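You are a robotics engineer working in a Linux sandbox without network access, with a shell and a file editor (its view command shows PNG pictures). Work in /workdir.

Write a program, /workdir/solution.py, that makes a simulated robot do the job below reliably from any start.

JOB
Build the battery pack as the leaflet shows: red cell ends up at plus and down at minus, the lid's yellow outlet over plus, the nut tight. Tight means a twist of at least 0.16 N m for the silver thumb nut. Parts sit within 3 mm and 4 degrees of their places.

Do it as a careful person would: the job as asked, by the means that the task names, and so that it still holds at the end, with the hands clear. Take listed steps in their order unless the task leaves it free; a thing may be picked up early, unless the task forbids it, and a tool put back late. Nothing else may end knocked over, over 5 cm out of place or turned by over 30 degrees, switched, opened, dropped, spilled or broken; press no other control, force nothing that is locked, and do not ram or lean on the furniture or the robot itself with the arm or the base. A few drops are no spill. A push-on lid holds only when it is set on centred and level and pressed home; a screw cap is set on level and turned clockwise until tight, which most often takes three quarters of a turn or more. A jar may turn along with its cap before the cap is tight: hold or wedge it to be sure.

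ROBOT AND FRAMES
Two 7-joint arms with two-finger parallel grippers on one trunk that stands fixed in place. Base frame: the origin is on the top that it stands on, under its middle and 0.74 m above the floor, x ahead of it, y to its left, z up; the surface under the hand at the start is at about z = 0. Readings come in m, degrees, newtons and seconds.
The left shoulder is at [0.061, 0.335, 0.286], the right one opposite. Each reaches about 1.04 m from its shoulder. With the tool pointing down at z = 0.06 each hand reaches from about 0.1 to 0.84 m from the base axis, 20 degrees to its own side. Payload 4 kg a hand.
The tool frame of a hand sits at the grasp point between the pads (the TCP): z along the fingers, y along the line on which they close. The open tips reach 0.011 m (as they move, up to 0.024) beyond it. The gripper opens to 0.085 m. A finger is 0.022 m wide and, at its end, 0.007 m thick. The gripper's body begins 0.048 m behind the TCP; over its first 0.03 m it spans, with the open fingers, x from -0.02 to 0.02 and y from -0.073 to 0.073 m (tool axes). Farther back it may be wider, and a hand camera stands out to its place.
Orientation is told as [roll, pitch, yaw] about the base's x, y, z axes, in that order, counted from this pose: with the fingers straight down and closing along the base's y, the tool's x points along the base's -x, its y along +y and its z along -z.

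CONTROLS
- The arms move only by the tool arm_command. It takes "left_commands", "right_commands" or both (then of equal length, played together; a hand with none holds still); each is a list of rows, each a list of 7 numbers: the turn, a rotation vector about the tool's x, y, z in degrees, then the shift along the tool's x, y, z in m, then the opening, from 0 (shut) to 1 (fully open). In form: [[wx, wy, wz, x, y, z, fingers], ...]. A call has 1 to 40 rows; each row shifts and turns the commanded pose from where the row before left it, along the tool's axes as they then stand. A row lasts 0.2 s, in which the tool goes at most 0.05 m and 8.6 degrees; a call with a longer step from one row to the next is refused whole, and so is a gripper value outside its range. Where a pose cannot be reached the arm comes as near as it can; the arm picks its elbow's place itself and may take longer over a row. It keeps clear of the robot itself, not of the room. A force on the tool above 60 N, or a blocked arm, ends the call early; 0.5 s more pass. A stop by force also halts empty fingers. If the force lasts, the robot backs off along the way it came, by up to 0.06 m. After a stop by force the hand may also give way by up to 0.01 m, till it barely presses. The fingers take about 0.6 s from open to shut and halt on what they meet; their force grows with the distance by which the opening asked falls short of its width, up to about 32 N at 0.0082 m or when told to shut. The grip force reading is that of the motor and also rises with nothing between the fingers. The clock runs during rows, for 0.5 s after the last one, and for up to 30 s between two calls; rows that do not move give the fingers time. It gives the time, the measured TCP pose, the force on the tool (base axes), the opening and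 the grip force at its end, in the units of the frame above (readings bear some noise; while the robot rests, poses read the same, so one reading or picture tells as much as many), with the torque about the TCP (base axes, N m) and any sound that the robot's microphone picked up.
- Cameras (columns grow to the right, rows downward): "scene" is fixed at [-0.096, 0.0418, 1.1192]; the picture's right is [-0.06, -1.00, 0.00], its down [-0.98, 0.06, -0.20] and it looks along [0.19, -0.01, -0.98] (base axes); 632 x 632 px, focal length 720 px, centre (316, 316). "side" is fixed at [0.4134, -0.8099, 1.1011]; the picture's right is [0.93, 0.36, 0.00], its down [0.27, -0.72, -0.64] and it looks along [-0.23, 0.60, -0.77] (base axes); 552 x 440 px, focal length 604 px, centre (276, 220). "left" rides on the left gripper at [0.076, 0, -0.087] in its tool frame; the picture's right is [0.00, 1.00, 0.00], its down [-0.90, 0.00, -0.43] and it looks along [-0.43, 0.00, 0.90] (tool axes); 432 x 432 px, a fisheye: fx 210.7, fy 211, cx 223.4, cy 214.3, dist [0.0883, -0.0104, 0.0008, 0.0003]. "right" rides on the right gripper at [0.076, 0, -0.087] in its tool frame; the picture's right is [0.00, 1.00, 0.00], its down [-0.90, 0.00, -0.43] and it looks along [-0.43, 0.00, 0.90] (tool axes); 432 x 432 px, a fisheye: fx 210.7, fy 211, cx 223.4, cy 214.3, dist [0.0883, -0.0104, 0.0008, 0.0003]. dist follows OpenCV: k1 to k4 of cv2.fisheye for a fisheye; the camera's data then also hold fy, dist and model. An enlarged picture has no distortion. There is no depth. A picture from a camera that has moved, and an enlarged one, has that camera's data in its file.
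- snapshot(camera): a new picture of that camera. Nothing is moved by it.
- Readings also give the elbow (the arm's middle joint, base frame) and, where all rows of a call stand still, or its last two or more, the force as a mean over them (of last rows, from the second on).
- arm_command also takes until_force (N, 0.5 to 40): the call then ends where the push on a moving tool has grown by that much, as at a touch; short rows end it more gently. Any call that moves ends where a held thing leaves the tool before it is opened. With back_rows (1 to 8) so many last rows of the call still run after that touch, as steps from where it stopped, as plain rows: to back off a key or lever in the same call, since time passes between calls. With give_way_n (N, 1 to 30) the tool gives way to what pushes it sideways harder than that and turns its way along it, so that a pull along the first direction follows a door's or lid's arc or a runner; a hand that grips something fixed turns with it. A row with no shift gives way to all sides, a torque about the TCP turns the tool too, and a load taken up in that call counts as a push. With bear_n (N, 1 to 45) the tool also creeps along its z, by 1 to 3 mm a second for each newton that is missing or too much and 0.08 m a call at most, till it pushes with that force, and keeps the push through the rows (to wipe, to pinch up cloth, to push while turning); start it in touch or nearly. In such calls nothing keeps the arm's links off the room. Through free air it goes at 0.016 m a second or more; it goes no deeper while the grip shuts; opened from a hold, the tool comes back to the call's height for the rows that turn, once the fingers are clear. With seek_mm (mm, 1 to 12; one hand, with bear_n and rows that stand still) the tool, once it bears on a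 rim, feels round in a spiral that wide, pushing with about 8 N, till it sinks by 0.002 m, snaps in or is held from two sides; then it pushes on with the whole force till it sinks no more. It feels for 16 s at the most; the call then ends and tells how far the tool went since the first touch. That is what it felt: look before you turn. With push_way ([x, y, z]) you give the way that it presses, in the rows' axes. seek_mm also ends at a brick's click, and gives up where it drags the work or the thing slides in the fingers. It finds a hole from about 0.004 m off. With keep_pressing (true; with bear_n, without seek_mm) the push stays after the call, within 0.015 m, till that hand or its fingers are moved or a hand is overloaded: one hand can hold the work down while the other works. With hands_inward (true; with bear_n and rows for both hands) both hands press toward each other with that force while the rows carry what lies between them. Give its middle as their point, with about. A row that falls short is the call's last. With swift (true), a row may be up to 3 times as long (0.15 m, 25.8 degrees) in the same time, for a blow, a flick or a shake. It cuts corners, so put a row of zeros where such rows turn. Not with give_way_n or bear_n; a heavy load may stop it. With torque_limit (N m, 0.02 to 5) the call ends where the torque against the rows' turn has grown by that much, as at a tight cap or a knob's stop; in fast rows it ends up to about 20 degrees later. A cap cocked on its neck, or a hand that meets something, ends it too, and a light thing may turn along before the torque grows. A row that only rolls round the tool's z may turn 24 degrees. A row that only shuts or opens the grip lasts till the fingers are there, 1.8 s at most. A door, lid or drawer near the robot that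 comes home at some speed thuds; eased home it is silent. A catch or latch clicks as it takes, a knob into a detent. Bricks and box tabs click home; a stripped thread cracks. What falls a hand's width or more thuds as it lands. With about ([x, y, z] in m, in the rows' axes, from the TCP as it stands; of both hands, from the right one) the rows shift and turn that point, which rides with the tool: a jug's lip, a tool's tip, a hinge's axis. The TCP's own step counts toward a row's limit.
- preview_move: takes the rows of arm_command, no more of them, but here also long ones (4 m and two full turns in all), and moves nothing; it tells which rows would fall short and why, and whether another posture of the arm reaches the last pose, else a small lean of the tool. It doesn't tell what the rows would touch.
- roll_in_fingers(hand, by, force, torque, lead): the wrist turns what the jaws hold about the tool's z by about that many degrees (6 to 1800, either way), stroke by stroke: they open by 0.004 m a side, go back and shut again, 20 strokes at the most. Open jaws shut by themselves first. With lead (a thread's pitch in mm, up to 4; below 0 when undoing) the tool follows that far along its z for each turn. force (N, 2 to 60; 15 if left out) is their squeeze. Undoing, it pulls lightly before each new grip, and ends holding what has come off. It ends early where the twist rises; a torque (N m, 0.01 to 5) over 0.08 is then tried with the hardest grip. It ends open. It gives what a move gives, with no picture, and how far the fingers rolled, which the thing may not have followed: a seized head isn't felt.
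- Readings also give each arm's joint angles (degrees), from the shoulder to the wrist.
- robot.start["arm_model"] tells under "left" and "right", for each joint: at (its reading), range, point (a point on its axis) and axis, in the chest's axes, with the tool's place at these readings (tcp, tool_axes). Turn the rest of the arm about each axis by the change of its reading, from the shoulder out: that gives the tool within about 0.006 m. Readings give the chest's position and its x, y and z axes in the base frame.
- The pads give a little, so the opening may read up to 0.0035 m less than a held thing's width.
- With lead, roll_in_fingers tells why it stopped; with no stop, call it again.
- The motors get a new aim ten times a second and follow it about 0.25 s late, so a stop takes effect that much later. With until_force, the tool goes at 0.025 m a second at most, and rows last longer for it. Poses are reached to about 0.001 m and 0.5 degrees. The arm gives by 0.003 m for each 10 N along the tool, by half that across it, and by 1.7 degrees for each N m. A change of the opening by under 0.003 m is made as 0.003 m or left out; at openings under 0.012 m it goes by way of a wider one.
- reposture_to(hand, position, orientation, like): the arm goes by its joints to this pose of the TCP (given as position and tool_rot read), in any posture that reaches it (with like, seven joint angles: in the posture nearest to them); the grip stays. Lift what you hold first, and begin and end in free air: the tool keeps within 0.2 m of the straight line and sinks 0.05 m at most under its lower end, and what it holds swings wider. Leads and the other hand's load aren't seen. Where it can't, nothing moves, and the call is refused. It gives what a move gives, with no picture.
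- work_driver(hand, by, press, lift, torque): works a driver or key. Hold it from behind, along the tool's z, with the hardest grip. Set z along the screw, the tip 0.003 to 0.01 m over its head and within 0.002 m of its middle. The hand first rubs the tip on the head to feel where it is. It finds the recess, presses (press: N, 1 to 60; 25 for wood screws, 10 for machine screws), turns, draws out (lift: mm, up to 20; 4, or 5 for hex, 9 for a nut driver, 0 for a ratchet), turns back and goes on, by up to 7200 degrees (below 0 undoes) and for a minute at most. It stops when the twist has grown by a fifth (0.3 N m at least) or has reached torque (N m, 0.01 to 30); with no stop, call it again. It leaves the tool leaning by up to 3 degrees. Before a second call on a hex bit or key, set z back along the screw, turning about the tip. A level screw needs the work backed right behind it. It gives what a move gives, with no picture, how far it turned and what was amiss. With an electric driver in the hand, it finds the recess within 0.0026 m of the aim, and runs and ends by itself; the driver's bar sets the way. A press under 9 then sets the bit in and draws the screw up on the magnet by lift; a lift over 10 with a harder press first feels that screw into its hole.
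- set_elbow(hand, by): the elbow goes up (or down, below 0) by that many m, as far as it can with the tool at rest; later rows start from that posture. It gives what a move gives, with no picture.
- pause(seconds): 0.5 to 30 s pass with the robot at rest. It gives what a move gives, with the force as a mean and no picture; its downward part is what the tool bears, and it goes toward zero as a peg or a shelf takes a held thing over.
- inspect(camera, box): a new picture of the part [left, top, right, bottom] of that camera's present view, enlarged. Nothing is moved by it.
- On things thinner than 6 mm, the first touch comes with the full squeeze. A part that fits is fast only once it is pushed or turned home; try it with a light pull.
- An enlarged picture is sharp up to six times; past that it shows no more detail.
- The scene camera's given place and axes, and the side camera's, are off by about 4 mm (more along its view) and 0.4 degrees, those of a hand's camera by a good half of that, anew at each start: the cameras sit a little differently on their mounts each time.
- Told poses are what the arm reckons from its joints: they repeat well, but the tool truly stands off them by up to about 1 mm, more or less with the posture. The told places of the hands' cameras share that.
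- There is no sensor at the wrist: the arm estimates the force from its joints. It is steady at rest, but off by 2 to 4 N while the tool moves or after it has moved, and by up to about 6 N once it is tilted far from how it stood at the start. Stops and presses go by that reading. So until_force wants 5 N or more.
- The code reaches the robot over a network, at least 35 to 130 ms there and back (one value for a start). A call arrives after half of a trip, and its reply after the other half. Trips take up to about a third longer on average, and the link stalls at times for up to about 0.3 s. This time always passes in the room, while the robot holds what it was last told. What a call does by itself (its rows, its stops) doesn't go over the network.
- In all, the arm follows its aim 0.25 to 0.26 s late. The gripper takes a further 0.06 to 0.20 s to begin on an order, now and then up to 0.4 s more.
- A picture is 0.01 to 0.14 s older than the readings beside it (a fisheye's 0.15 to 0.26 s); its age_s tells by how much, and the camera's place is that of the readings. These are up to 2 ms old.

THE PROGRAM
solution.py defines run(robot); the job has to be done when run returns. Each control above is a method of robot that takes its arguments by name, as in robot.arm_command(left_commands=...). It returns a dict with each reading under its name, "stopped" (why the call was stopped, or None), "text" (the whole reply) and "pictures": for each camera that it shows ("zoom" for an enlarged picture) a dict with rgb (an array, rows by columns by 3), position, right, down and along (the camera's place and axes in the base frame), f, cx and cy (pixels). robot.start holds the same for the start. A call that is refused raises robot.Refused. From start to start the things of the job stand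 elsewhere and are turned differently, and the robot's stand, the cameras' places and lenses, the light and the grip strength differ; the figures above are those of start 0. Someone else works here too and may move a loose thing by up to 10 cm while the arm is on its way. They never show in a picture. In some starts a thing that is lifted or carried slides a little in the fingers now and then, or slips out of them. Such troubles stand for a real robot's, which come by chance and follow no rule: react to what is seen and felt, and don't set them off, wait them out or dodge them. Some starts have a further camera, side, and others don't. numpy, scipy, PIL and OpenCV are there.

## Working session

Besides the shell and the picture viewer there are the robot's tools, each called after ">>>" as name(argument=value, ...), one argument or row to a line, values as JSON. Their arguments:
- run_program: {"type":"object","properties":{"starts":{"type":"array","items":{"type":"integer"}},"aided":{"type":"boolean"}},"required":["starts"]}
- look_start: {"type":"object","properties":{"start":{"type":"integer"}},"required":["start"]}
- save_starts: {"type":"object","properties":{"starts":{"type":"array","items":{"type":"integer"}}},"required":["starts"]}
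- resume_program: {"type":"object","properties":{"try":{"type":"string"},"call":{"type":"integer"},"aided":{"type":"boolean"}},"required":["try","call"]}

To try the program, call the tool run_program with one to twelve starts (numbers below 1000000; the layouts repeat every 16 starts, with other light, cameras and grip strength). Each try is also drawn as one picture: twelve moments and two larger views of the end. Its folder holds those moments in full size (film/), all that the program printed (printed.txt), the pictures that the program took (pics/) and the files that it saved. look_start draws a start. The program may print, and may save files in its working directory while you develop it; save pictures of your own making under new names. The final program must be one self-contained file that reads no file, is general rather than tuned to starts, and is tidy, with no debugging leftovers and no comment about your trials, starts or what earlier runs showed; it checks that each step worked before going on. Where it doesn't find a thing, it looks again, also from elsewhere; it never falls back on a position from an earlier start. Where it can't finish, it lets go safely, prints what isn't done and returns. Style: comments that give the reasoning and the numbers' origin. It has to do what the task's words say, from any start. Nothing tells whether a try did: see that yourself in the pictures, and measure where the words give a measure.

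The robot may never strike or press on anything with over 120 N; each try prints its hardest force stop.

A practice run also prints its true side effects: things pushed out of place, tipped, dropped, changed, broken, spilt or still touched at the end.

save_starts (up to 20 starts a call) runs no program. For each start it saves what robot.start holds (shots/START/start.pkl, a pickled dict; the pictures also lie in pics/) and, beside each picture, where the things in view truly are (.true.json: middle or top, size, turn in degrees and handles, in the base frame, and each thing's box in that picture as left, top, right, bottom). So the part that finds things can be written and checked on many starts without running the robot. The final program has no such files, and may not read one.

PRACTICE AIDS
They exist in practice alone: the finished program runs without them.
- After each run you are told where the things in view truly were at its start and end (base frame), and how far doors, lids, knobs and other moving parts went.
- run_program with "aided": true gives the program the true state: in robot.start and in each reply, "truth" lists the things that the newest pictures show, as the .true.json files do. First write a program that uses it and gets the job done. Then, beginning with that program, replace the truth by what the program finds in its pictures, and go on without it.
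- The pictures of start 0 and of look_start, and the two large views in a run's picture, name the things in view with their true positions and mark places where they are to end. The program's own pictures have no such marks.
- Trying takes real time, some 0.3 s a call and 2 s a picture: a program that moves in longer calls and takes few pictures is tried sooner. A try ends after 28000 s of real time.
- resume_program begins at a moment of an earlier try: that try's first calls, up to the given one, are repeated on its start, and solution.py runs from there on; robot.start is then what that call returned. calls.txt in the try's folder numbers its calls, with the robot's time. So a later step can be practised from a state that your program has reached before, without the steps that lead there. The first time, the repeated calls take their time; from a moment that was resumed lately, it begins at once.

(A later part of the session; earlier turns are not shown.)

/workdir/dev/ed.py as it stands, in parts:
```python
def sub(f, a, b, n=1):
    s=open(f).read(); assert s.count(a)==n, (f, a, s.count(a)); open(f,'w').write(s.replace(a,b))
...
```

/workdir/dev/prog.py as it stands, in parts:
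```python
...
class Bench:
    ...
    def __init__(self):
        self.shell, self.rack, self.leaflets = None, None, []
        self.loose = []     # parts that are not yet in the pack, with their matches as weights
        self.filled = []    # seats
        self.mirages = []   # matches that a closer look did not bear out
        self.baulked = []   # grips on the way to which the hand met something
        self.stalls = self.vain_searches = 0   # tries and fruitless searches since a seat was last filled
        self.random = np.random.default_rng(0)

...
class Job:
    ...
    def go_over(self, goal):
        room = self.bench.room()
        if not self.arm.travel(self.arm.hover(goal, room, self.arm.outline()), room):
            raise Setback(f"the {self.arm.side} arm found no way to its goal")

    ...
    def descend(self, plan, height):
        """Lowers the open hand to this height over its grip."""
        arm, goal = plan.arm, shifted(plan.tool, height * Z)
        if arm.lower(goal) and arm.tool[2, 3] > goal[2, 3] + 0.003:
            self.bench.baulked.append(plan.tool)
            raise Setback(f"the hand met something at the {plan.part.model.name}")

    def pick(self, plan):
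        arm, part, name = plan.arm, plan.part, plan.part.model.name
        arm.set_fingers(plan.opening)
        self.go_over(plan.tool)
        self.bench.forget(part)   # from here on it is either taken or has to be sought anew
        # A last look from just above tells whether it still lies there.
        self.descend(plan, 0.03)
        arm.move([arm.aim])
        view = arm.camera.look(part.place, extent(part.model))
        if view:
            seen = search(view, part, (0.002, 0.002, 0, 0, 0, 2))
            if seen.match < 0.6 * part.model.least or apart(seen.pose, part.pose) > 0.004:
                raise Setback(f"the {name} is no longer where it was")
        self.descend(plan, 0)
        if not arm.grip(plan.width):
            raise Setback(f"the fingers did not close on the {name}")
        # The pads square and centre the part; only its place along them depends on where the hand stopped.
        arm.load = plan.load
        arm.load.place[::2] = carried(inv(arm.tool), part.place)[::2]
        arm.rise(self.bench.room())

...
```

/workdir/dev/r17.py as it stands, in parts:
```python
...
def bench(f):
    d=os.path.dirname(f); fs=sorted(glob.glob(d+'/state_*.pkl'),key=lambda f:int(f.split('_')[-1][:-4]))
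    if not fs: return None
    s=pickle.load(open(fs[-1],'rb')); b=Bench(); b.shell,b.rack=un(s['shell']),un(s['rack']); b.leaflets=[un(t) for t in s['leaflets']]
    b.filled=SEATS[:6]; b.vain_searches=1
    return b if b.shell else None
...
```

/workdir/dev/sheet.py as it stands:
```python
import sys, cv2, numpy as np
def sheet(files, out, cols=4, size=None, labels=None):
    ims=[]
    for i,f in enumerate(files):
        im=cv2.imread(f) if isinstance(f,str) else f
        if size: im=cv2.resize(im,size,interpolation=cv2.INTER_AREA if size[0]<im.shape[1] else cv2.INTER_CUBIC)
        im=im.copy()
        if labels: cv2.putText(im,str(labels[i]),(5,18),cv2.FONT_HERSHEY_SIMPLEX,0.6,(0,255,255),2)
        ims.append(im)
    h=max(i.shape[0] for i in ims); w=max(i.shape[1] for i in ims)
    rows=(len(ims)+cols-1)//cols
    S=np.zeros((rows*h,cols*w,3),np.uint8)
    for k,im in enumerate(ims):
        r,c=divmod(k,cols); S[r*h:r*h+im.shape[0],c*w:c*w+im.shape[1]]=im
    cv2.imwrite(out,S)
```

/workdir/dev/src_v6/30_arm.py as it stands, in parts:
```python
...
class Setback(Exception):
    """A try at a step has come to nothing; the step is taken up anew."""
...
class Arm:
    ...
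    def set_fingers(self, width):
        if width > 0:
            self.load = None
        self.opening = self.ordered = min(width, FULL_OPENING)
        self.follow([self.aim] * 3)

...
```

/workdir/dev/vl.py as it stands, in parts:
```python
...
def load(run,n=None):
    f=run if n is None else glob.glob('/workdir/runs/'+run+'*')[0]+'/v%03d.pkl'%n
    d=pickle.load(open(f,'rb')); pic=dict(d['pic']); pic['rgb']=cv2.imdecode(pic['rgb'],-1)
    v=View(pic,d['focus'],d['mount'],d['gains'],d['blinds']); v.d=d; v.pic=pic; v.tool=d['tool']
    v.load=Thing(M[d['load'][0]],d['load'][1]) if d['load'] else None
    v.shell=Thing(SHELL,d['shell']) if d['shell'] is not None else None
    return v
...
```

>>> run_program(
  starts=[9,14,3,12,17,18,20,24],
  aided=true,
)

```text
start 9: the program ran to its end; ended at 1567 s after 865 calls; force stops 0; side effects: none; picture: runs/049_start9/film.png
truly, at the start (base frame, m): 
truly, at the end (base frame, m): green cell middle [0.249, -0.472, 0.043], turned -38.0 degrees; green cell middle [0.249, -0.388, 0.043], turned 35.0 degrees; green cell middle [0.249, -0.448, 0.043], turned -35.0 degrees; green cell middle [0.249, -0.413, 0.043], turned -20.0 degrees; blue cell spacer middle [0.249, -0.43, 0.062], turned 90.0 degrees; black contact lid middle [0.249, -0.431, 0.083], turned -90.0 degrees; silver thumb nut middle [0.249, -0.43, 0.099], turned 43.0 degrees; ball bearing middle [0.324, 0.51, 0.024], turned -90.0 degrees; gold shaft nut middle [0.324, 0.46, 0.028], turned 90.0 degrees; wooden cell rack middle [0.239, -0.202, 0.015], turned -96.0 degrees; bearing peg board middle [0.324, 0.46, 0.013], turned -90.0 degrees; ball bearing middle [0.324, 0.41, 0.024], turned -90.0 degrees; red motor bell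 middle [0.229, 0.4, 0.024], turned -70.0 degrees; wound stator middle [0.229, 0.08, 0.016], turned -90.0 degrees
Setback: DROPPED cell
Setback: the cell slipped out of the fingers
Setback: DROPPED spacer
Setback: the spacer is no longer where it was
Setback: the spacer slipped out of the fingers
Setback: DROPPED lid
Setback: the nut slipped out of the fingers
Setback: DROPPED nut
Setback: the nut slipped out of the fingers
Setback: no nut is where one seemed to be
Setback: the nut is nowhere to be seen
The pack is built and the nut is tight.

start 14: the program ran to its end; ended at 1091 s after 621 calls; force stops 0; side effects: none; picture: runs/049_start14/film.png
truly, at the start (base frame, m): green cell middle [0.298, -0.371, 0.035], turned -147.0 degrees; green cell middle [0.242, -0.295, 0.041], turned 88.0 degrees; green cell middle [0.311, -0.5, 0.035], turned -155.0 degrees; green cell middle [0.237, -0.433, 0.041], turned 88.0 degrees; blue cell spacer middle [0.069, -0.738, 0.006], turned -113.0 degrees; black contact lid middle [0.325, -0.704, 0.011], turned -73.0 degrees; silver thumb nut middle [0.275, -0.569, 0.008], turned -132.0 degrees; leaflet middle [0.488, 0.04, 0.133], turned -90.0 degrees; leaflet middle [0.509, -0.596, 0.133], turned -92.0 degrees; white pack shell middle [0.199, -0.58, 0.049], turned -90.0 degrees; wooden cell rack middle [0.24, -0.364, 0.015], turned -92.0 degrees
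truly, at the end (base frame, m): green cell middle [0.2, -0.538, 0.043], turned 133.0 degrees; green cell middle [0.199, -0.622, 0.043], turned -13.0 degrees; green cell middle [0.199, -0.598, 0.043], turned -75.0 degrees; green cell middle [0.2, -0.563, 0.043], turned 37.0 degrees; blue cell spacer middle [0.2, -0.58, 0.062], turned 89.0 degrees; black contact lid middle [0.2, -0.58, 0.083], turned -91.0 degrees; silver thumb nut middle [0.199, -0.58, 0.099], turned 53.0 degrees; leaflet middle [0.488, 0.04, 0.133], turned -90.0 degrees; wound stator middle [0.179, -0.07, 0.016], turned -90.0 degrees; ball bearing middle [0.274, 0.36, 0.024], turned -90.0 degrees; spring clamp middle [0.481, 0.589, 0.013], turned 125.0 degrees; gold shaft nut middle [0.274, 0.31, 0.028], turned 90.0 degrees; bearing peg board middle [0.274, 0.31, 0.013], turned -90.0 degrees; wooden cell rack middle [0.24, -0.363, 0.015], turned -92.0 degrees
Setback: the cell slipped out of the fingers
Setback: the cell slipped out of the fingers
Setback: DROPPED cell
Setback: the cell slipped out of the fingers
Setback: the cell slipped out of the fingers
Setback: DROPPED spacer
Setback: DROPPED lid
Setback: the lid slipped out of the fingers
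Setback: the nut slipped out of the fingers
The pack is built and the nut is tight.

start 3: the program ran to its end; ended at 770 s after 432 calls; force stops 0; side effects: none; picture: runs/049_start3/film.png
truly, at the start (base frame, m): 
truly, at the end (base frame, m): green cell middle [0.199, -0.598, 0.043], turned 30.0 degrees; green cell middle [0.199, -0.622, 0.043], turned -22.0 degrees; green cell middle [0.199, -0.538, 0.043], turned -84.0 degrees; green cell middle [0.199, -0.563, 0.043], turned 14.0 degrees; blue cell spacer middle [0.199, -0.58, 0.062], turned -90.0 degrees; black contact lid middle [0.199, -0.58, 0.083], turned -90.0 degrees; silver thumb nut middle [0.199, -0.58, 0.099], turned 92.0 degrees; leaflet middle [0.488, 0.04, 0.133], turned -90.0 degrees; wound stator middle [0.179, -0.07, 0.016], turned -90.0 degrees; ball bearing middle [0.274, 0.36, 0.024], turned -90.0 degrees; spring clamp middle [0.481, 0.589, 0.013], turned 125.0 degrees; gold shaft nut middle [0.274, 0.31, 0.028], turned 90.0 degrees; wooden cell rack middle [0.234, -0.343, 0.015], turned -100.0 degrees; bearing peg board middle [0.274, 0.31, 0.013], turned -90.0 degrees
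Setback: DROPPED cell
Setback: DROPPED spacer
Setback: DROPPED lid
Setback: DROPPED nut
The pack is built and the nut is tight.

start 12: the program ran to its end; ended at 2026 s after 992 calls; force stops 0; side effects: none; picture: runs/049_start12/film.png
truly, at the start (base frame, m): green cell middle [0.202, 0.23, 0.035], turned 105.0 degrees; green cell middle [0.326, 0.281, 0.041], turned 96.0 degrees; green cell middle [0.439, 0.082, 0.035], turned -34.0 degrees; green cell middle [0.34, 0.144, 0.041], turned 96.0 degrees; blue cell spacer middle [0.227, -0.155, 0.006], turned -102.0 degrees; black contact lid middle [0.354, -0.22, 0.011], turned -88.0 degrees; silver thumb nut middle [0.145, 0.164, 0.008], turned -12.0 degrees; leaflet middle [0.61, -0.081, 0.133], turned -88.0 degrees; wooden cell rack middle [0.333, 0.213, 0.015], turned -84.0 degrees; wound stator middle [0.279, 0.53, 0.016], turned -90.0 degrees; white pack shell middle [0.299, 0.02, 0.049], turned -90.0 degrees; leaflet middle [0.587, 0.64, 0.133], turned -90.0 degrees
truly, at the end (base frame, m): green cell middle [0.299, -0.022, 0.043], turned -6.0 degrees; green cell middle [0.299, 0.062, 0.043], turned -124.0 degrees; green cell middle [0.299, 0.003, 0.043], turned -96.0 degrees; green cell middle [0.299, 0.038, 0.043], turned 163.0 degrees; blue cell spacer middle [0.299, 0.02, 0.062], turned -90.0 degrees; black contact lid middle [0.299, 0.02, 0.083], turned -90.0 degrees; silver thumb nut middle [0.299, 0.02, 0.099], turned -73.0 degrees; wound stator middle [0.279, 0.53, 0.016], turned -90.0 degrees; leaflet middle [0.587, 0.64, 0.133], turned -90.0 degrees; red motor bell middle [0.279, 0.85, 0.024], turned -70.0 degrees
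Setback: the cell slipped out of the fingers
Setback: DROPPED cell
Setback: the cell slipped out of the fingers
Setback: the cell slipped out of the fingers
Setback: the cell slipped out of the fingers
Setback: the cell is nowhere to be seen
Setback: DROPPED spacer
Setback: DROPPED lid
Setback: DROPPED nut
The pack is built and the nut is tight.

start 17: the program ran to its end; ended at 1392 s after 727 calls; force stops 0; side effects: none; picture: runs/049_start17/film.png
truly, at the start (base frame, m): 
truly, at the end (base frame, m): green cell middle [0.299, 0.063, 0.043], turned -167.0 degrees; green cell middle [0.299, 0.038, 0.043], turned -41.0 degrees; green cell middle [0.299, 0.003, 0.043], turned -78.0 degrees; green cell middle [0.299, -0.021, 0.043], turned 56.0 degrees; blue cell spacer middle [0.299, 0.021, 0.062], turned -90.0 degrees; black contact lid middle [0.299, 0.021, 0.083], turned -90.0 degrees; silver thumb nut middle [0.299, 0.02, 0.099], turned -81.0 degrees; wound stator middle [0.279, 0.53, 0.016], turned -90.0 degrees; leaflet middle [0.587, 0.64, 0.133], turned -90.0 degrees; red motor bell middle [0.279, 0.85, 0.024], turned -70.0 degrees
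Setback: DROPPED cell
Setback: the cell slipped out of the fingers
Setback: the cell could not be taken where it lay
Setback: the cell could not be taken where it lay
Setback: the cell slipped out of the fingers
Setback: DROPPED spacer
Setback: the lid slipped out of the fingers
Setback: DROPPED lid
Setback: DROPPED nut
Setback: the nut is no longer where it was
Setback: the nut is no longer where it was
Setback: the nut is no longer where it was
The pack is built and the nut is tight.

start 18: the program ran to its end; ended at 874 s after 472 calls; force stops 0; side effects: none; picture: runs/049_start18/film.png
truly, at the start (base frame, m): green cell middle [0.405, 0.171, 0.035], turned -155.0 degrees; green cell middle [0.311, 0.184, 0.041], turned 89.0 degrees; green cell middle [0.374, 0.115, 0.035], turned -95.0 degrees; green cell middle [0.309, 0.046, 0.041], turned 89.0 degrees; blue cell spacer middle [0.163, -0.211, 0.006], turned -60.0 degrees; black contact lid middle [0.396, -0.216, 0.011], turned -7.0 degrees; silver thumb nut middle [0.171, 0.001, 0.008], turned 111.0 degrees; leaflet middle [0.575, -0.004, 0.133], turned -88.0 degrees; wooden cell rack middle [0.31, 0.115, 0.015], turned -91.0 degrees; leaflet middle [0.587, 0.54, 0.133], turned -90.0 degrees; white pack shell middle [0.299, -0.08, 0.049], turned -90.0 degrees; wound stator middle [0.279, 0.43, 0.016], turned -90.0 degrees
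truly, at the end (base frame, m): green cell middle [0.299, -0.098, 0.043], turned -126.0 degrees; green cell middle [0.299, -0.122, 0.043], turned -152.0 degrees; green cell middle [0.299, -0.038, 0.043], turned -63.0 degrees; green cell middle [0.299, -0.062, 0.043], turned 93.0 degrees; blue cell spacer middle [0.299, -0.08, 0.062], turned -90.0 degrees; black contact lid middle [0.299, -0.08, 0.083], turned -90.0 degrees; silver thumb nut middle [0.299, -0.08, 0.099], turned 57.0 degrees; wound stator middle [0.279, 0.43, 0.016], turned -90.0 degrees; red motor bell middle [0.279, 0.75, 0.024], turned -70.0 degrees; ball bearing middle [0.374, 0.76, 0.024], turned -90.0 degrees; leaflet middle [0.587, 0.54, 0.133], turned -90.0 degrees; gold shaft nut middle [0.374, 0.81, 0.028], turned 90.0 degrees; bearing peg board middle [0.374, 0.81, 0.013], turned -90.0 degrees
Setback: DROPPED cell
Setback: DROPPED spacer
Setback: DROPPED lid
Setback: DROPPED nut
The pack is built and the nut is tight.

start 20: the program ran to its end; ended at 925 s after 522 calls; force stops 0; side effects: none; picture: runs/049_start20/film.png
truly, at the start (base frame, m): green cell middle [0.36, 0.192, 0.035], turned 87.0 degrees; green cell middle [0.284, 0.239, 0.041], turned 90.0 degrees; green cell middle [0.321, 0.021, 0.035], turned 57.0 degrees; green cell middle [0.284, 0.101, 0.041], turned 90.0 degrees; blue cell spacer middle [0.112, -0.154, 0.006], turned -103.0 degrees; black contact lid middle [0.405, -0.234, 0.011], turned 106.0 degrees; silver thumb nut middle [0.104, 0.027, 0.008], turned -7.0 degrees; leaflet middle [0.502, 0.066, 0.133], turned -94.0 degrees; wooden cell rack middle [0.284, 0.17, 0.015], turned -90.0 degrees; white pack shell middle [0.249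, -0.03, 0.049], turned -90.0 degrees; wound stator middle [0.229, 0.48, 0.016], turned -90.0 degrees
truly, at the end (base frame, m): green cell middle [0.25, -0.047, 0.043], turned 119.0 degrees; green cell middle [0.25, -0.072, 0.043], turned 14.0 degrees; green cell middle [0.249, 0.012, 0.043], turned 100.0 degrees; green cell middle [0.25, -0.012, 0.043], turned 115.0 degrees; blue cell spacer middle [0.249, -0.029, 0.062], turned -90.0 degrees; black contact lid middle [0.25, -0.03, 0.083], turned -90.0 degrees; silver thumb nut middle [0.249, -0.03, 0.099], turned 133.0 degrees; wound stator middle [0.229, 0.48, 0.016], turned -90.0 degrees; leaflet middle [0.537, 0.59, 0.133], turned -90.0 degrees
Setback: DROPPED cell
Setback: the right arm found no way to its goal
Setback: the right arm found no way to its goal
Setback: the right arm found no way to its goal
Setback: DROPPED spacer
Setback: DROPPED lid
Setback: DROPPED nut
The pack is built and the nut is tight.

start 24: the program ran to its end; ended at 1194 s after 614 calls; force stops 0; side effects: none; picture: runs/049_start24/film.png
truly, at the start (base frame, m): green cell middle [0.471, -0.349, 0.035], turned -18.0 degrees; green cell middle [0.334, -0.261, 0.041], turned 90.0 degrees; green cell middle [0.427, -0.4, 0.035], turned 128.0 degrees; green cell middle [0.334, -0.399, 0.041], turned 90.0 degrees; blue cell spacer middle [0.231, -0.709, 0.006], turned -74.0 degrees; black contact lid middle [0.413, -0.727, 0.011], turned -149.0 degrees; silver thumb nut middle [0.249, -0.336, 0.008], turned 29.0 degrees; leaflet middle [0.588, 0.09, 0.133], turned -90.0 degrees; white pack shell middle [0.299, -0.53, 0.049], turned -90.0 degrees; wound stator middle [0.279, -0.02, 0.016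], turned -90.0 degrees; wooden cell rack middle [0.334, -0.33, 0.015], turned -90.0 degrees; leaflet middle [0.612, -0.563, 0.133], turned -90.0 degrees
truly, at the end (base frame, m): green cell middle [0.299, -0.487, 0.043], turned -106.0 degrees; green cell middle [0.299, -0.512, 0.043], turned 11.0 degrees; green cell middle [0.299, -0.572, 0.043], turned 85.0 degrees; green cell middle [0.299, -0.547, 0.043], turned 46.0 degrees; blue cell spacer middle [0.299, -0.529, 0.062], turned -90.0 degrees; black contact lid middle [0.299, -0.529, 0.083], turned -90.0 degrees; silver thumb nut middle [0.299, -0.529, 0.099], turned 14.0 degrees; wound stator middle [0.279, -0.02, 0.016], turned -90.0 degrees; ball bearing middle [0.374, 0.41, 0.024], turned -90.0 degrees; gold shaft nut middle [0.374, 0.36, 0.028], turned 90.0 degrees; bearing peg board middle [0.374, 0.36, 0.013], turned -90.0 degrees; wooden cell rack middle [0.334, -0.33, 0.015], turned -90.0 degrees; ball bearing middle [0.374, 0.31, 0.024], turned -90.0 degrees; red motor bell middle [0.279, 0.3, 0.024], turned -70.0 degrees; leaflet middle [0.588, 0.09, 0.133], turned -90.0 degrees
Setback: DROPPED cell
Setback: the cell slipped out of the fingers
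Setback: the cell is no longer where it was
Setback: DROPPED spacer
Setback: DROPPED lid
Setback: DROPPED nut
Setback: the nut slipped out of the fingers
Setback: the nut slipped out of the fingers
Setback: the nut slipped out of the fingers
Setback: the nut is no longer where it was
The pack is built and the nut is tight.
```

```bash
cd /workdir; grep -E 'STEP|PLAN|SETBACK|ADAPT|no way|REFUSED' runs/049_start20/log.txt | cut -c1-220 | head -40; echo; grep -E 'STEP|PLAN|SETBACK|ADAPT|no way|REFUSED|refined' runs/049_start17/log.txt | cut -c1-220 | tail -28
```

```text
[  0.0 c0 r  0] STEP filled [] loose 
[ 19.0 c10 r 21] STEP filled [] loose s0.87(118,-148,5) l0.87(411,-226,6) c0.90(325,27,34) c0.89(363,199,34) c0.89(287,246,40) c0.88(288,107,40) n0.91(109,33,10)
[ 53.1 c23 r 31] STEP filled [] loose s0.87(118,-148,5) l0.87(411,-226,6) c0.90(325,27,34) c0.89(363,199,34) c0.89(287,246,40) c0.88(288,107,40) n0.91(109,33,10)
[ 90.9 c40 r 41] STEP filled [] loose s0.87(118,-148,5) l0.87(411,-226,6) c0.90(325,27,34) c0.89(363,199,34) c0.89(287,246,40) c0.88(288,107,40) n0.91(109,33,10)
[ 99.9 c45 r 46] PLAN right cell left=0 pick yaw -133 lean 0 tw -7 z 62.3 -> [249.   11.9  43. ] yaw -90 lean 0 tw 29
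[133.2 c66 r 57] STEP filled [0] loose s0.87(118,-148,5) l0.87(411,-226,6) c0.89(363,199,34) c0.89(287,246,40) c0.66(288,107,40) n0.91(109,33,10)
[139.2 c72 r 65] PLAN right cell left=0 pick yaw -122 lean 0 tw -2 z 62.3 -> [249.2 -47.6  43. ] yaw -90 lean 0 tw 34
[173.0 c94 r 79] STEP filled [0, 2] loose s0.87(118,-148,5) l0.87(411,-226,6) c0.89(287,246,40) c0.66(288,107,40) n0.91(109,33,10)
[179.3 c100 r 82] PLAN right cell left=0 pick yaw -87 lean 0 tw 24 z 68.3 -> [249.1 -12.6  43. ] yaw -90 lean 0 tw 31
[200.7 c112 r 90] SETBACK DROPPED cell
[212.8 c121 r101] STEP filled [0, 2] loose l0.46(313,195,14) s0.87(118,-148,5) l0.86(411,-226,6) c0.89(289,108,40) c0.82(182,122,10) n0.93(109,33,10)
[227.5 c128 r109] PLAN right cell left=0 pick yaw -115 lean 0 tw 3 z 68.3 -> [249.1 -12.6  43. ] yaw -90 lean 0 tw 31
[260.1 c149 r120] STEP filled [0, 1, 2] loose s0.87(118,-148,5) l0.86(411,-226,6) n0.93(109,33,10) c0.70(178,115,10) l0.56(317,153,14)
[267.2 c154 r128] PLAN right cell left=1 pick yaw -158 lean 47 tw -132 z 31.5 -> [209.2  89.9  35. ] yaw -30 lean 45 tw 31
[274.7 c158 r129]   REFUSED reposture_to it found no way there; nothing moved {'hand': 'right', 'position': [0.16939784745671518, 0.11879283168655717, 0.13722918579444077], 'orientation': [20.753573922227655, 43.07951658
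[275.8 c160 r130]   REFUSED reposture_to it found no way there; nothing moved {'hand': 'right', 'position': [0.16939784745671518, 0.11879283168655717, 0.13722918579444077], 'orientation': [20.753573922227655, 43.07951658
[275.8 c161 r130]   REFUSED reposture_to it found no way there; nothing moved {'hand': 'right', 'position': [0.17061366913450723, 0.12012291093338798, 0.15365950146748575], 'orientation': [20.82825092173747, 43.024571706
[275.8 c161 r130]   no way right [170.4 120.8 172. ] -> [169.4 118.8 137.2] [ 105.   41.   -0.  103.   53.   63. -119.]
[275.8 c161 r130] SETBACK the right arm found no way to its goal
[292.9 c171 r140] STEP filled [0, 1, 2] loose l0.56(317,153,14) c0.79(178,115,10) n0.81(105,27,10) s0.87(118,-148,5) l0.86(411,-226,6)
[305.2 c178 r150] PLAN right cell left=1 pick yaw -158 lean 47 tw -132 z 31.5 -> [209.2  89.9  35. ] yaw -30 lean 45 tw 31
[313.4 c182 r152]   REFUSED reposture_to it found no way there; nothing moved {'hand': 'right', 'position': [0.16914815601514704, 0.11866796592311857, 0.13722918586439364], 'orientation': [20.753574234448003, 43.07951652
[314.4 c184 r152]   REFUSED reposture_to it found no way there; nothing moved {'hand': 'right', 'position': [0.16914815601514704, 0.11866796592311857, 0.13722918586439364], 'orientation': [20.753574234448003, 43.07951652
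[314.4 c185 r152]   REFUSED reposture_to it found no way there; nothing moved {'hand': 'right', 'position': [0.16995814955601568, 0.12043885360284089, 0.15395683981925046], 'orientation': [20.902363978404, 43.20142665923
[314.4 c185 r152]   no way right [169.6 120.7 171.8] -> [169.1 118.7 137.2] [ 105.   41.   -0.  103.   53.   63. -119.]
[314.4 c185 r152] SETBACK the right arm found no way to its goal
[331.8 c195 r167] STEP filled [0, 1, 2] loose l0.56(317,153,14) c0.78(178,115,10) n0.81(104,26,10) s0.87(118,-148,5) l0.86(411,-226,6)
[345.4 c202 r176] PLAN right cell left=1 pick yaw -158 lean 47 tw -132 z 31.5 -> [349.2   9.9  35. ] yaw -90 lean 45 tw 22
[363.1 c206 r180]   REFUSED reposture_to it found no way there; nothing moved {'hand': 'right', 'position': [0.1695935566181834, 0.1188121442455728, 0.13722918460074657], 'orientation': [20.753568594434544, 43.0795175934
[364.1 c208 r180]   REFUSED reposture_to it found no way there; nothing moved {'hand': 'right', 'position': [0.1695935566181834, 0.1188121442455728, 0.13722918460074657], 'orientation': [20.753568594434544, 43.0795175934
[364.1 c209 r180]   REFUSED reposture_to it found no way there; nothing moved {'hand': 'right', 'position': [0.17107113678478536, 0.12060881372472784, 0.1542046959742009], 'orientation': [20.91335865314368, 43.0829392010
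[364.1 c209 r180]   no way right [170.8 120.5 172. ] -> [169.6 118.8 137.2] [ 105.   41.   -0.  103.   53.   63. -119.]
[364.1 c209 r180] SETBACK the right arm found no way to its goal
[381.5 c219 r192] STEP filled [0, 1, 2] loose l0.56(317,153,14) n0.81(104,26,10) c0.80(178,115,10) s0.87(118,-148,5) l0.86(411,-226,6)
[394.5 c226 r204] PLAN right cell left=1 pick yaw -160 lean 38 tw -119 z 32.6 -> [ 349.2 -390.1   35. ] yaw 60 lean 55 tw 1
[427.7 c243 r217] ADAPTED right cell left=1 pick yaw -160 lean 38 tw -119 z 32.6 -> [ 349.2 -370.1   35. ] yaw 90 lean 55 tw -11
[439.2 c247 r220] STEP filled [0, 1, 2] loose l0.56(317,153,14) s0.87(118,-148,5) l0.86(411,-226,6) n0.78(104,27,10) c1.00(349,-369,35)
[448.4 c255 r227] PLAN right cell left=0 pick yaw 104 lean 0 tw -68 z 62.2 -> [249.3 -72.1  43. ] yaw -90 lean 0 tw 36
[484.7 c277 r241] STEP filled [0, 1, 2, 3] loose l0.56(317,153,14) s0.87(118,-148,5) l0.86(411,-226,6) n0.78(104,27,10)
[501.1 c287 r247] PLAN left spacer left=0 pick yaw 77 lean 0 tw -19 z 25.2 -> [249.1 -30.   61.5] yaw 90 lean 0 tw -28

[949.2 c508 r464]  refined v83 lid m0.66 [ 339.9 -241.6   56.4] up[1. 0. 0.] b89.1 | true [0.34, -0.245, 0.057] tilt 90 yaw -86.0
[949.2 c510 r465] PLAN right lid left=0 pick yaw 89 lean 65 tw -3 z 101.1 -> [299.4  19.2  79. ] yaw 90 lean 25 tw -160
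[993.7 c535 r480] STEP filled [0, 1, 2, 3, 4, 5] loose n0.94(210,49,10)
[1019.6 c541 r488]  refined v87 nut m0.96 [210.3  47.9  10.5] up[0. 0. 1.] b149.5 | true [0.21, 0.049, 0.008] tilt 0 yaw -42.0
[1019.6 c543 r489] PLAN right nut left=0 pick yaw -31 lean 0 tw 81 z 28.2 -> [299.4  19.2 102.5] yaw -60 lean 0 tw 64
[1055.4 c558 r502] SETBACK DROPPED nut
[1072.1 c569 r508] STEP filled [0, 1, 2, 3, 4, 5] loose n0.84(231,-22,12)
[1091.9 c577 r514]  refined v92 nut m0.69 [239.  -14.3  12.3] up[1.   0.02 0.  ] b-44.0 | true [0.241, -0.013, 0.013] tilt 90 yaw -44.0
[1091.9 c579 r515] PLAN left nut left=1 pick yaw 46 lean 35 tw -27 z 27.4 -> [ 299.1 -179.4   10.5] yaw 120 lean 55 tw 2
[1108.8 c587 r519] SETBACK the nut is no longer where it was
[1123.8 c596 r525] STEP filled [0, 1, 2, 3, 4, 5] loose n0.84(231,-22,12)
[1142.9 c604 r531]  refined v97 nut m0.77 [238.9 -14.5  12.3] up[1.   0.01 0.  ] b-43.4 | true [0.241, -0.013, 0.013] tilt 90 yaw -44.0
[1142.9 c606 r532] PLAN left nut left=1 pick yaw 47 lean 35 tw -27 z 27.4 -> [ 339.1 -179.4   10.5] yaw 150 lean 55 tw -5
[1159.8 c614 r536] SETBACK the nut is no longer where it was
[1174.8 c623 r543] STEP filled [0, 1, 2, 3, 4, 5] loose n0.84(231,-23,12)
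[1194.2 c631 r549]  refined v102 nut m0.76 [239.1 -14.1  12.3] up[ 1.   -0.01  0.  ] b136.4 | true [0.241, -0.013, 0.013] tilt 90 yaw -44.0
[1194.2 c633 r549] PLAN left nut left=1 pick yaw 46 lean 35 tw -27 z 27.4 -> [ 319.1 -219.4   10.5] yaw 120 lean 55 tw 0
[1211.2 c641 r553] SETBACK the nut is no longer where it was
[1226.4 c650 r559] STEP filled [0, 1, 2, 3, 4, 5] loose n0.85(231,-22,12)
[1246.0 c658 r565]  refined v107 nut m0.77 [238.9 -14.3  12.3] up[ 1.   -0.01  0.  ] b136.5 | true [0.241, -0.013, 0.013] tilt 90 yaw -44.0
[1246.0 c660 r566] PLAN left nut left=1 pick yaw 47 lean 25 tw -32 z 27.8 -> [ 379.1 -199.4   10.5] yaw 150 lean 65 tw -1
[1268.9 c671 r572]   no way left [231.  -22.5 135.5] -> [ 347.1 -145.8  130.2] [ 83.  47.   0. 127. -55. -61.   5.]
[1268.9 c671 r572]   no way left [231.  -22.5 135.5] -> [ 320.1 -172.8  130.2] [ 87.  47.   0. 123. -62. -60.  10.]
[1281.8 c677 r580] ADAPTED left nut left=1 pick yaw 47 lean 25 tw -32 z 27.8 -> [399.1 -79.4  10.5] yaw 90 lean 65 tw -4
[1301.7 c683 r586] STEP filled [0, 1, 2, 3, 4, 5] loose n1.00(399,-79,6)
[1339.7 c698 r597]  refined v111 nut m0.97 [400.4 -79.   10.6] up[0. 0. 1.] b-52.2 | true [0.4, -0.078, 0.008] tilt 0 yaw -44.0
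[1339.7 c700 r598] PLAN right nut left=0 pick yaw -172 lean 0 tw -29 z 28.3 -> [299.4  19.2 102.5] yaw -60 lean 0 tw 64
[1383.7 c723 r617] STEP filled [0, 1, 2, 3, 4, 5, 6] loose 
```

```bash
cd /workdir; cat dev/vs.py; sed -n '/c579/,/c596/p' runs/049_start17/log.txt | cut -c1-200; ls runs/049_start17 | grep -E 'v09[2-4]'
```

```text
import sys,glob; sys.path.insert(0,'/workdir/dev')
from sheet import *
d=glob.glob('/workdir/runs/'+sys.argv[1]+'*')[0]; fs=[]
for n in sys.argv[2:]:
    fs+=sorted(glob.glob(d+'/v%03d_*.jpg'%int(n))) if n.isdigit() else sorted(glob.glob(d+'/v*_'+n+'.jpg'))
sheet(fs[:20],'/workdir/view/a.png',4 if len(fs)<13 else 5,(400,400) if len(fs)<13 else (340,340))
[1091.9 c579 r515] PLAN left nut left=1 pick yaw 46 lean 35 tw -27 z 27.4 -> [ 299.1 -179.4   10.5] yaw 120 lean 55 tw 2
[1108.8 c587 r519] SETBACK the nut is no longer where it was
[1116.6 c592 r522]  seat v95 nut h=None m0.05 | true [0.241, -0.013, 0.013] tilt 90 yaw -44.0
[1123.8 c596 r525]  note v96 n0.84(231,-22,12) complete
v092.pkl
v092_close.jpg
v093.pkl
v094.pkl
```

```bash
cd /workdir; cat dev/vl.py; cat > dev/r25.py <<'E'
import sys; sys.path.insert(0,'/workdir/dev')
from vl import *
E
python3 - <<'E'
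import pickle,cv2,numpy as np
ims=[]
for n in (92,93,94):
    d=pickle.load(open('/workdir/runs/049_start17/v%03d.pkl'%n,'rb'))
    im=cv2.imdecode(d['pic']['rgb'],1)[:,:,::-1]
    ims.append(cv2.resize(im,(450,450)))
cv2.imwrite('/workdir/view/a.png',np.hstack(ims))
E
```

```text
import sys,glob,pickle,time,re; sys.path.insert(0,'/workdir/dev')
from prog import *
from sheet import sheet
np.set_printoptions(suppress=True, linewidth=200)
M={m.name:m for m in (CELL,SPACER,LID,NUT,SHELL,RACK)}
NAMES={'cell':'green cell','spacer':'blue cell spacer','lid':'black contact lid','nut':'silver thumb nut','shell':'white pack shell','rack':'wooden cell rack','leaflet':'leaflet'}
def load(run,n=None):
    f=run if n is None else glob.glob('/workdir/runs/'+run+'*')[0]+'/v%03d.pkl'%n
    d=pickle.load(open(f,'rb')); pic=dict(d['pic']); pic['rgb']=cv2.imdecode(pic['rgb'],-1)
    v=View(pic,d['focus'],d['mount'],d['gains'],d['blinds']); v.d=d; v.pic=pic; v.tool=d['tool']
    v.load=Thing(M[d['load'][0]],d['load'][1]) if d['load'] else None
    v.shell=Thing(SHELL,d['shell']) if d['shell'] is not None else None
    return v
def img(v,k=1,mask=True):
    im=np.clip(v.rgb,0,255).astype(np.uint8)[:,:,::-1].copy()
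    if mask: im[v.shown==0]=im[v.shown==0]//4*3+np.uint8([0,0,30])
    return cv2.resize(im,None,fx=k,fy=k,interpolation=cv2.INTER_CUBIC)
def draw(im,view,t,col=(0,255,255),k=1,label=True):
    at=facing(t.model,t.pose,view.eye); e=t.model.edges
    P=carried(at,e[:,:3]); tw=view.eye-P
    vis=(np.maximum(*[(e[:,i:i+3]@at[:3,:3].T*tw).sum(1) for i in(6,9)])>0)&(P[:,2]>t.floor)
    for u,v in np.clip(view.project(P[vis]),-99,9999): cv2.circle(im,(int(round((u+.5)*k-.5)),int(round((v+.5)*k-.5))),1,col,-1)
    u,v=view.project(t.place)[0]*k
    if label: cv2.putText(im,'%s %.2f'%(t.model.name[:2],view.match(t)),(int(np.clip(u,0,im.shape[1]-70))+8,int(np.clip(v,15,im.shape[0]))),cv2.FONT_HERSHEY_SIMPLEX,.5,(255,0,255),2)
    return im
def mm(v): return np.round(np.asarray(v)*1000,1)
def true(v,t):
    c=[q for q in v.d['truth'] or [] if q['name']==NAMES[t.model.name]]
    return min(c,key=lambda q:norm(q['centre']-t.place)) if c else None
```

View /workdir/view/a.png

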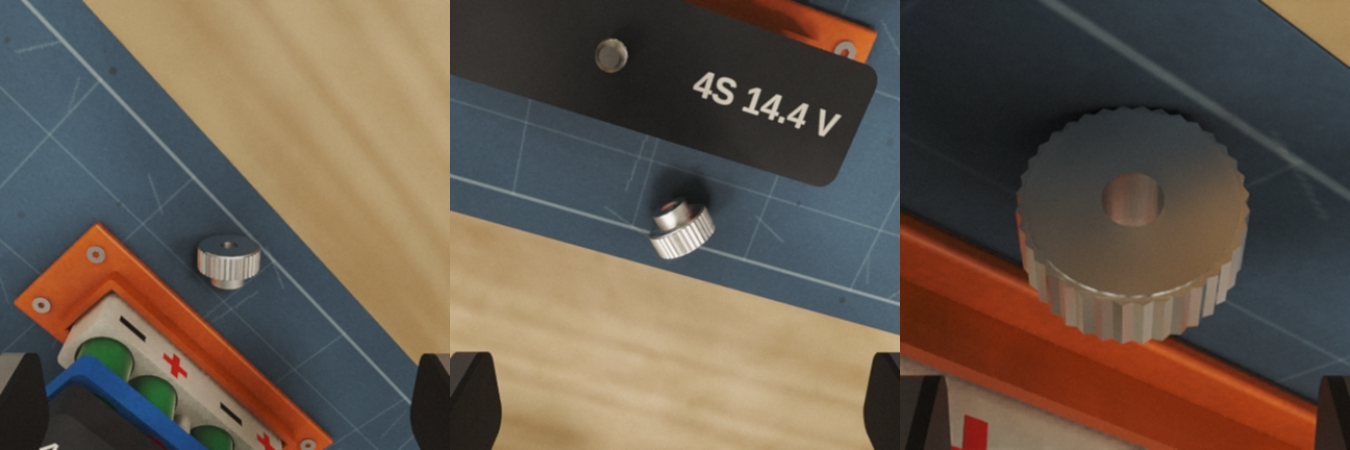

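```bash
cd /workdir; cat dev/ed.py; python3 - <<'E'
import sys; sys.path.insert(0,'/workdir/dev')
from ed import *
sub(J,'''            self.bench.baulked.append(plan.tool)
            raise Setback(f"the hand met something at the {plan.part.model.name}")''','''            raise Setback(f"the hand met something at the {plan.part.model.name}")''')
sub(J,'''        arm.set_fingers(plan.opening)
        self.go_over(plan.tool)
''','''        self.bench.baulked.append(plan.tool)   # till it has worked
        arm.set_fingers(plan.opening)
        self.go_over(plan.tool)
''')
sub(J,'''            raise Setback(f"the fingers did not close on the {name}")
''','''            raise Setback(f"the fingers did not close on the {name}")
        self.bench.baulked.pop()
''')
sub(B,"# grips on the way to which the hand met something","# grips that came to nothing")
E
grep -n "baulked" dev/src/*; sed -n 295,320p dev/src/30_arm.py; grep -E 'STEP|PLAN|SETBACK|ADAPT|no way|REFUSED|refined' runs/049_start12/log.txt | cut -c1-220 | head -60
```

```text
def sub(f, a, b, n=1):
    s=open(f).read(); assert s.count(a)==n, (f, a, s.count(a)); open(f,'w').write(s.replace(a,b))
R='/workdir/dev/src/'
H,M,V,A,B,P,J=[R+n for n in '00_head.py 10_models.py 20_vision.py 30_arm.py 40_bench.py 50_plan.py 60_job.py'.split()]
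D='/workdir/dev/debug.py'
dev/src/40_bench.py:32:        self.baulked = []   # grips that came to nothing
dev/src/40_bench.py:45:        """A cost for each time that much the same grip, within 4 cm and 25 degrees, was baulked."""
dev/src/40_bench.py:47:                        for other in self.baulked)
dev/src/60_job.py:316:        self.bench.baulked.append(plan.tool)   # till it has worked
dev/src/60_job.py:331:        self.bench.baulked.pop()
            # The arm lags by 0.25 s and the pictures by as much again.
            stopped = self.follow(path + [end] * 3)
            if stopped:
                raise Setback(f"the {self.side} arm was stopped: {stopped}")
            error = np.r_[self.tool[:3, 3] - end[:3, 3], turn_vector(self.tool[:3, :3] @ end[:3, :3].T)]
            if norm(error[:3]) < 0.0012 and norm(error[3:]) < 0.8:
                # Part of the error is chance and part has crept into the aim.
                self.aim = nudged(end, error / 2)
                return
            self.aim = self.tool
            if norm(error[:3]) > 0.02:
                break
            path = straight(self.aim, end)
        raise Setback(f"the {self.side} arm did not reach its goal")

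    def swing_to(self, stop, halvings=2):
        """Goes by the joints, which unlike long rows keeps the elbow up; tells whether the robot agreed."""
        angles = Rotation.from_matrix(stop.tool[:3, :3] @ FINGERS_DOWN).as_euler("xyz", degrees=True)
        try:
            stopped = self.act(stop.tool, "reposture_to", hand=self.side, position=stop.tool[:3, 3].tolist(),
                               orientation=angles.tolist(), like=stop.joints.tolist())
        except self.rig.robot.Refused:   # a way that is refused whole may be accepted in halves
            joints = (self.reading("joint angles") + stop.joints) / 2
            halves = Stop(self.tools_at(joints[None])[0], joints), stop
            return halvings > 0 and all(self.swing_to(half, halvings - 1) for half in halves)
        if stopped:
[  0.0 c0 r  0] STEP filled [] loose 
[ 20.6 c12 r 21] STEP filled [] loose s0.87(223,-153,5) l0.70(350,-217,7) c0.84(433,84,35) c0.82(320,282,41) c0.81(335,145,41) c0.70(197,231,35) n0.96(140,165,10)
[ 54.8 c25 r 30] STEP filled [] loose s0.87(223,-153,5) l0.70(350,-217,7) c0.84(433,84,35) c0.82(320,282,41) c0.81(335,145,41) c0.70(197,231,35) n0.96(140,165,10)
[ 94.9 c43 r 41] STEP filled [] loose s0.87(223,-153,5) l0.70(350,-217,7) c0.84(433,84,35) c0.82(320,282,41) c0.81(335,145,41) c0.70(197,231,35) n0.96(140,165,10)
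[104.0 c46 r 49]  refined v15 cell m0.85 [439.1  82.1  35.1] up[0. 0. 1.] b-28.2 | true [0.439, 0.082, 0.035] tilt 0 yaw -34.0
[104.0 c48 r 50] PLAN left cell left=0 pick yaw 152 lean 0 tw 5 z 62.4 -> [298.8   2.7  43. ] yaw 90 lean 0 tw -36
[137.7 c69 r 62] STEP filled [2] loose s0.87(223,-153,5) l0.70(350,-217,7) c0.82(320,282,41) c0.81(335,145,41) c0.70(197,231,35) n0.96(140,165,10)
[155.4 c77 r 70]  refined v19 cell m0.74 [200.8 230.2  34.9] up[0. 0. 1.] b78.0 | true [0.202, 0.23, 0.035] tilt 0 yaw 105.0
[155.4 c79 r 71] PLAN right cell left=0 pick yaw -102 lean 0 tw 2 z 62.2 -> [298.   61.9  43. ] yaw -90 lean 0 tw 31
[169.2 c88 r 75] SETBACK the cell slipped out of the fingers
[184.9 c99 r 87] STEP filled [2] loose s0.88(223,-153,5) l0.70(350,-217,7) c0.84(335,145,41) c0.82(321,282,41) c0.70(198,232,35) n0.97(140,165,10)
[200.2 c104 r 93]  refined v24 cell m0.71 [201.9 230.8  34.9] up[0. 0. 1.] b78.4 | true [0.203, 0.231, 0.035] tilt 0 yaw 112.0
[200.2 c106 r 94] PLAN right cell left=0 pick yaw -102 lean 0 tw 3 z 62.2 -> [298.   61.9  43. ] yaw -90 lean 0 tw 31
[221.0 c118 r101] SETBACK DROPPED cell
[455.6 c218 r261] STEP filled [2] loose n0.97(143,163,10) c0.76(324,280,40) c0.57(339,143,40) s0.95(226,-155,5) l0.65(352,-219,7)
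[467.2 c222 r265]  refined v47 cell m0.74 [325.  281.2  41. ] up[-0.01 -0.   -1.  ] b44.7 | true [0.326, 0.281, 0.041] tilt 180 yaw 96.0
[467.2 c224 r266] PLAN right cell left=0 pick yaw -54 lean 0 tw 59 z 68.3 -> [298.   37.4  43. ] yaw -90 lean 0 tw 33
[489.8 c235 r272] SETBACK the cell slipped out of the fingers
[722.9 c337 r404] STEP filled [2] loose c0.89(206,84,10) n0.97(143,163,10) c0.55(339,144,41) s0.95(226,-155,5) l0.64(352,-219,7)
[732.9 c341 r410]  refined v70 cell m0.71 [339.1 143.7  41. ] up[-0. -0. -1.] b90.8 | true [0.34, 0.144, 0.041] tilt 180 yaw 96.0
[732.9 c343 r411] PLAN right cell left=0 pick yaw -157 lean 0 tw -36 z 68.3 -> [298.   37.4  43. ] yaw -90 lean 0 tw 33
[771.7 c364 r423] STEP filled [1, 2] loose c0.89(206,84,10) n0.97(143,163,10) s0.95(226,-155,5) l0.64(352,-219,7) l0.57(364,195,14)
[781.2 c367 r428]  refined v74 cell m0.82 [206.5  83.9  10.4] up[1.   0.01 0.  ] b91.5 | true [0.207, 0.084, 0.011] tilt 90 yaw 92.0
[781.2 c369 r431] PLAN right cell left=1 pick yaw -178 lean 25 tw -37 z 27.8 -> [418.8  60.2  35. ] yaw -90 lean 65 tw -0
[801.5 c380 r437]   no way right [211.8  83.9 138.2] -> [399.7  -4.3 147.2] [  7.  44.  -0. 127.  87. -64. -11.]
[828.3 c391 r449] STEP filled [1, 2] loose s0.95(226,-155,5) l0.64(352,-219,7) l0.57(364,195,14) n0.75(144,163,10) c1.00(419,60,35)
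[847.6 c400 r455]  refined v77 cell m0.88 [418.5  61.4  34.9] up[0. 0. 1.] b76.7 | true [0.419, 0.061, 0.035] tilt 0 yaw -148.0
[847.6 c402 r455] PLAN right cell left=0 pick yaw -133 lean 0 tw -1 z 62.2 -> [298.   61.9  43. ] yaw -90 lean 0 tw 31
[862.7 c411 r459] SETBACK the cell slipped out of the fingers
[1100.0 c517 r572] STEP filled [1, 2] loose c0.80(419,61,34) s0.95(226,-155,5) n0.97(143,163,10) l0.64(352,-219,7)
[1108.9 c520 r576]  refined v100 cell m0.86 [419.5  61.   35. ] up[0. 0. 1.] b-30.1 | true [0.42, 0.061, 0.035] tilt 0 yaw -145.0
[1108.9 c522 r576] PLAN left cell left=0 pick yaw -165 lean 0 tw 52 z 62.3 -> [298.7  62.2  43. ] yaw 90 lean 0 tw -42
[1124.5 c531 r580] SETBACK the cell slipped out of the fingers
[1355.8 c635 r680] STEP filled [1, 2] loose c0.81(418,59,34) s0.95(226,-155,5) l0.65(352,-219,7) n0.97(143,163,10)
[1365.2 c638 r683]  refined v123 cell m0.86 [419.1  59.4  35. ] up[0. 0. 1.] b-44.9 | true [0.419, 0.059, 0.035] tilt 0 yaw -153.0
[1365.2 c640 r683] PLAN left cell left=0 pick yaw 60 lean 0 tw -83 z 62.3 -> [298.7  62.2  43. ] yaw 90 lean 0 tw -42
[1402.9 c662 r694] STEP filled [0, 1, 2] loose s0.95(226,-155,5) l0.65(352,-219,7) n0.97(143,163,10)
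[1617.1 c761 r780] SETBACK the cell is nowhere to be seen
[1632.9 c777 r806] STEP filled [0, 1, 2] loose s0.92(225,-151,5) l0.60(352,-215,7) c0.45(8,715,10) n0.87(142,169,10)
[1656.3 c781 r809]  refined v156 cell m0.72 [ -2.2 701.8  10.4] up[ 1.   -0.08  0.  ] b116.1 | true [-0.002, 0.702, 0.011] tilt 90 yaw -64.0
[1656.3 c783 r809] PLAN left cell left=0 pick yaw 26 lean 65 tw 161 z 21.8 -> [298.9 -21.8  43. ] yaw 90 lean 25 tw -20
[1717.1 c810 r825] STEP filled [0, 1, 2, 3] loose s0.92(225,-151,5) l0.60(352,-215,7) n0.87(142,169,10)
[1720.3 c813 r827]  refined v160 spacer m0.94 [ 227.3 -155.     5.6] up[0. 0. 1.] b-101.5 | true [0.227, -0.155, 0.006] tilt 0 yaw -102.0
[1720.3 c815 r827] PLAN left spacer left=0 pick yaw 79 lean 0 tw -30 z 25.2 -> [298.8  20.2  61.5] yaw 90 lean 0 tw -38
[1742.2 c828 r832] SETBACK DROPPED spacer
[1753.8 c835 r838] STEP filled [0, 1, 2, 3] loose n0.87(142,169,10) s0.93(239,-71,5) l0.69(350,-217,7)
[1764.7 c840 r841]  refined v164 spacer m0.96 [244.  -72.5   5.6] up[0. 0. 1.] b95.1 | true [0.244, -0.073, 0.006] tilt 0 yaw -85.0
[1764.7 c842 r841] PLAN left spacer left=0 pick yaw 95 lean 0 tw -20 z 25.2 -> [298.8  20.2  61.5] yaw 90 lean 0 tw -38
[1797.6 c864 r851] STEP filled [0, 1, 2, 3, 4] loose n0.87(142,169,10) l0.69(350,-217,7)
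[1803.4 c868 r854]  refined v168 lid m0.57 [ 354.1 -219.9    7. ] up[0. 0. 1.] b92.3 | true [0.354, -0.22, 0.011] tilt 0 yaw -88.0
[1803.4 c870 r854] PLAN left lid left=0 pick yaw 92 lean 0 tw -26 z 25.1 -> [298.8  20.2  79. ] yaw 90 lean 0 tw -38
[1824.3 c883 r860] SETBACK DROPPED lid
[1837.2 c891 r866] STEP filled [0, 1, 2, 3, 4] loose n0.87(142,169,10) l0.69(304,-206,7)
[1848.0 c896 r869]  refined v172 lid m0.55 [ 308.4 -208.6    7. ] up[0. 0. 1.] b55.5 | true [0.308, -0.209, 0.011] tilt 0 yaw -125.0
[1848.0 c898 r869] PLAN left lid left=0 pick yaw 56 lean 0 tw -59 z 25.1 -> [298.8  20.2  79. ] yaw 90 lean 0 tw -38
[1880.6 c920 r881] STEP filled [0, 1, 2, 3, 4, 5] loose n0.87(142,169,10)
[1906.5 c931 r888]  refined v176 nut m0.95 [143.6 164.   10.6] up[0. 0. 1.] b77.1 | true [0.145, 0.164, 0.008] tilt 0 yaw -12.0
[1906.5 c933 r889] PLAN right nut left=0 pick yaw -103 lean 0 tw -3 z 28.3 -> [298.   19.9 102.5] yaw -60 lean 0 tw 64
[1935.7 c947 r897] SETBACK DROPPED nut
[1948.4 c955 r903] STEP filled [0, 1, 2, 3, 4, 5] loose n0.96(199,47,10)
```

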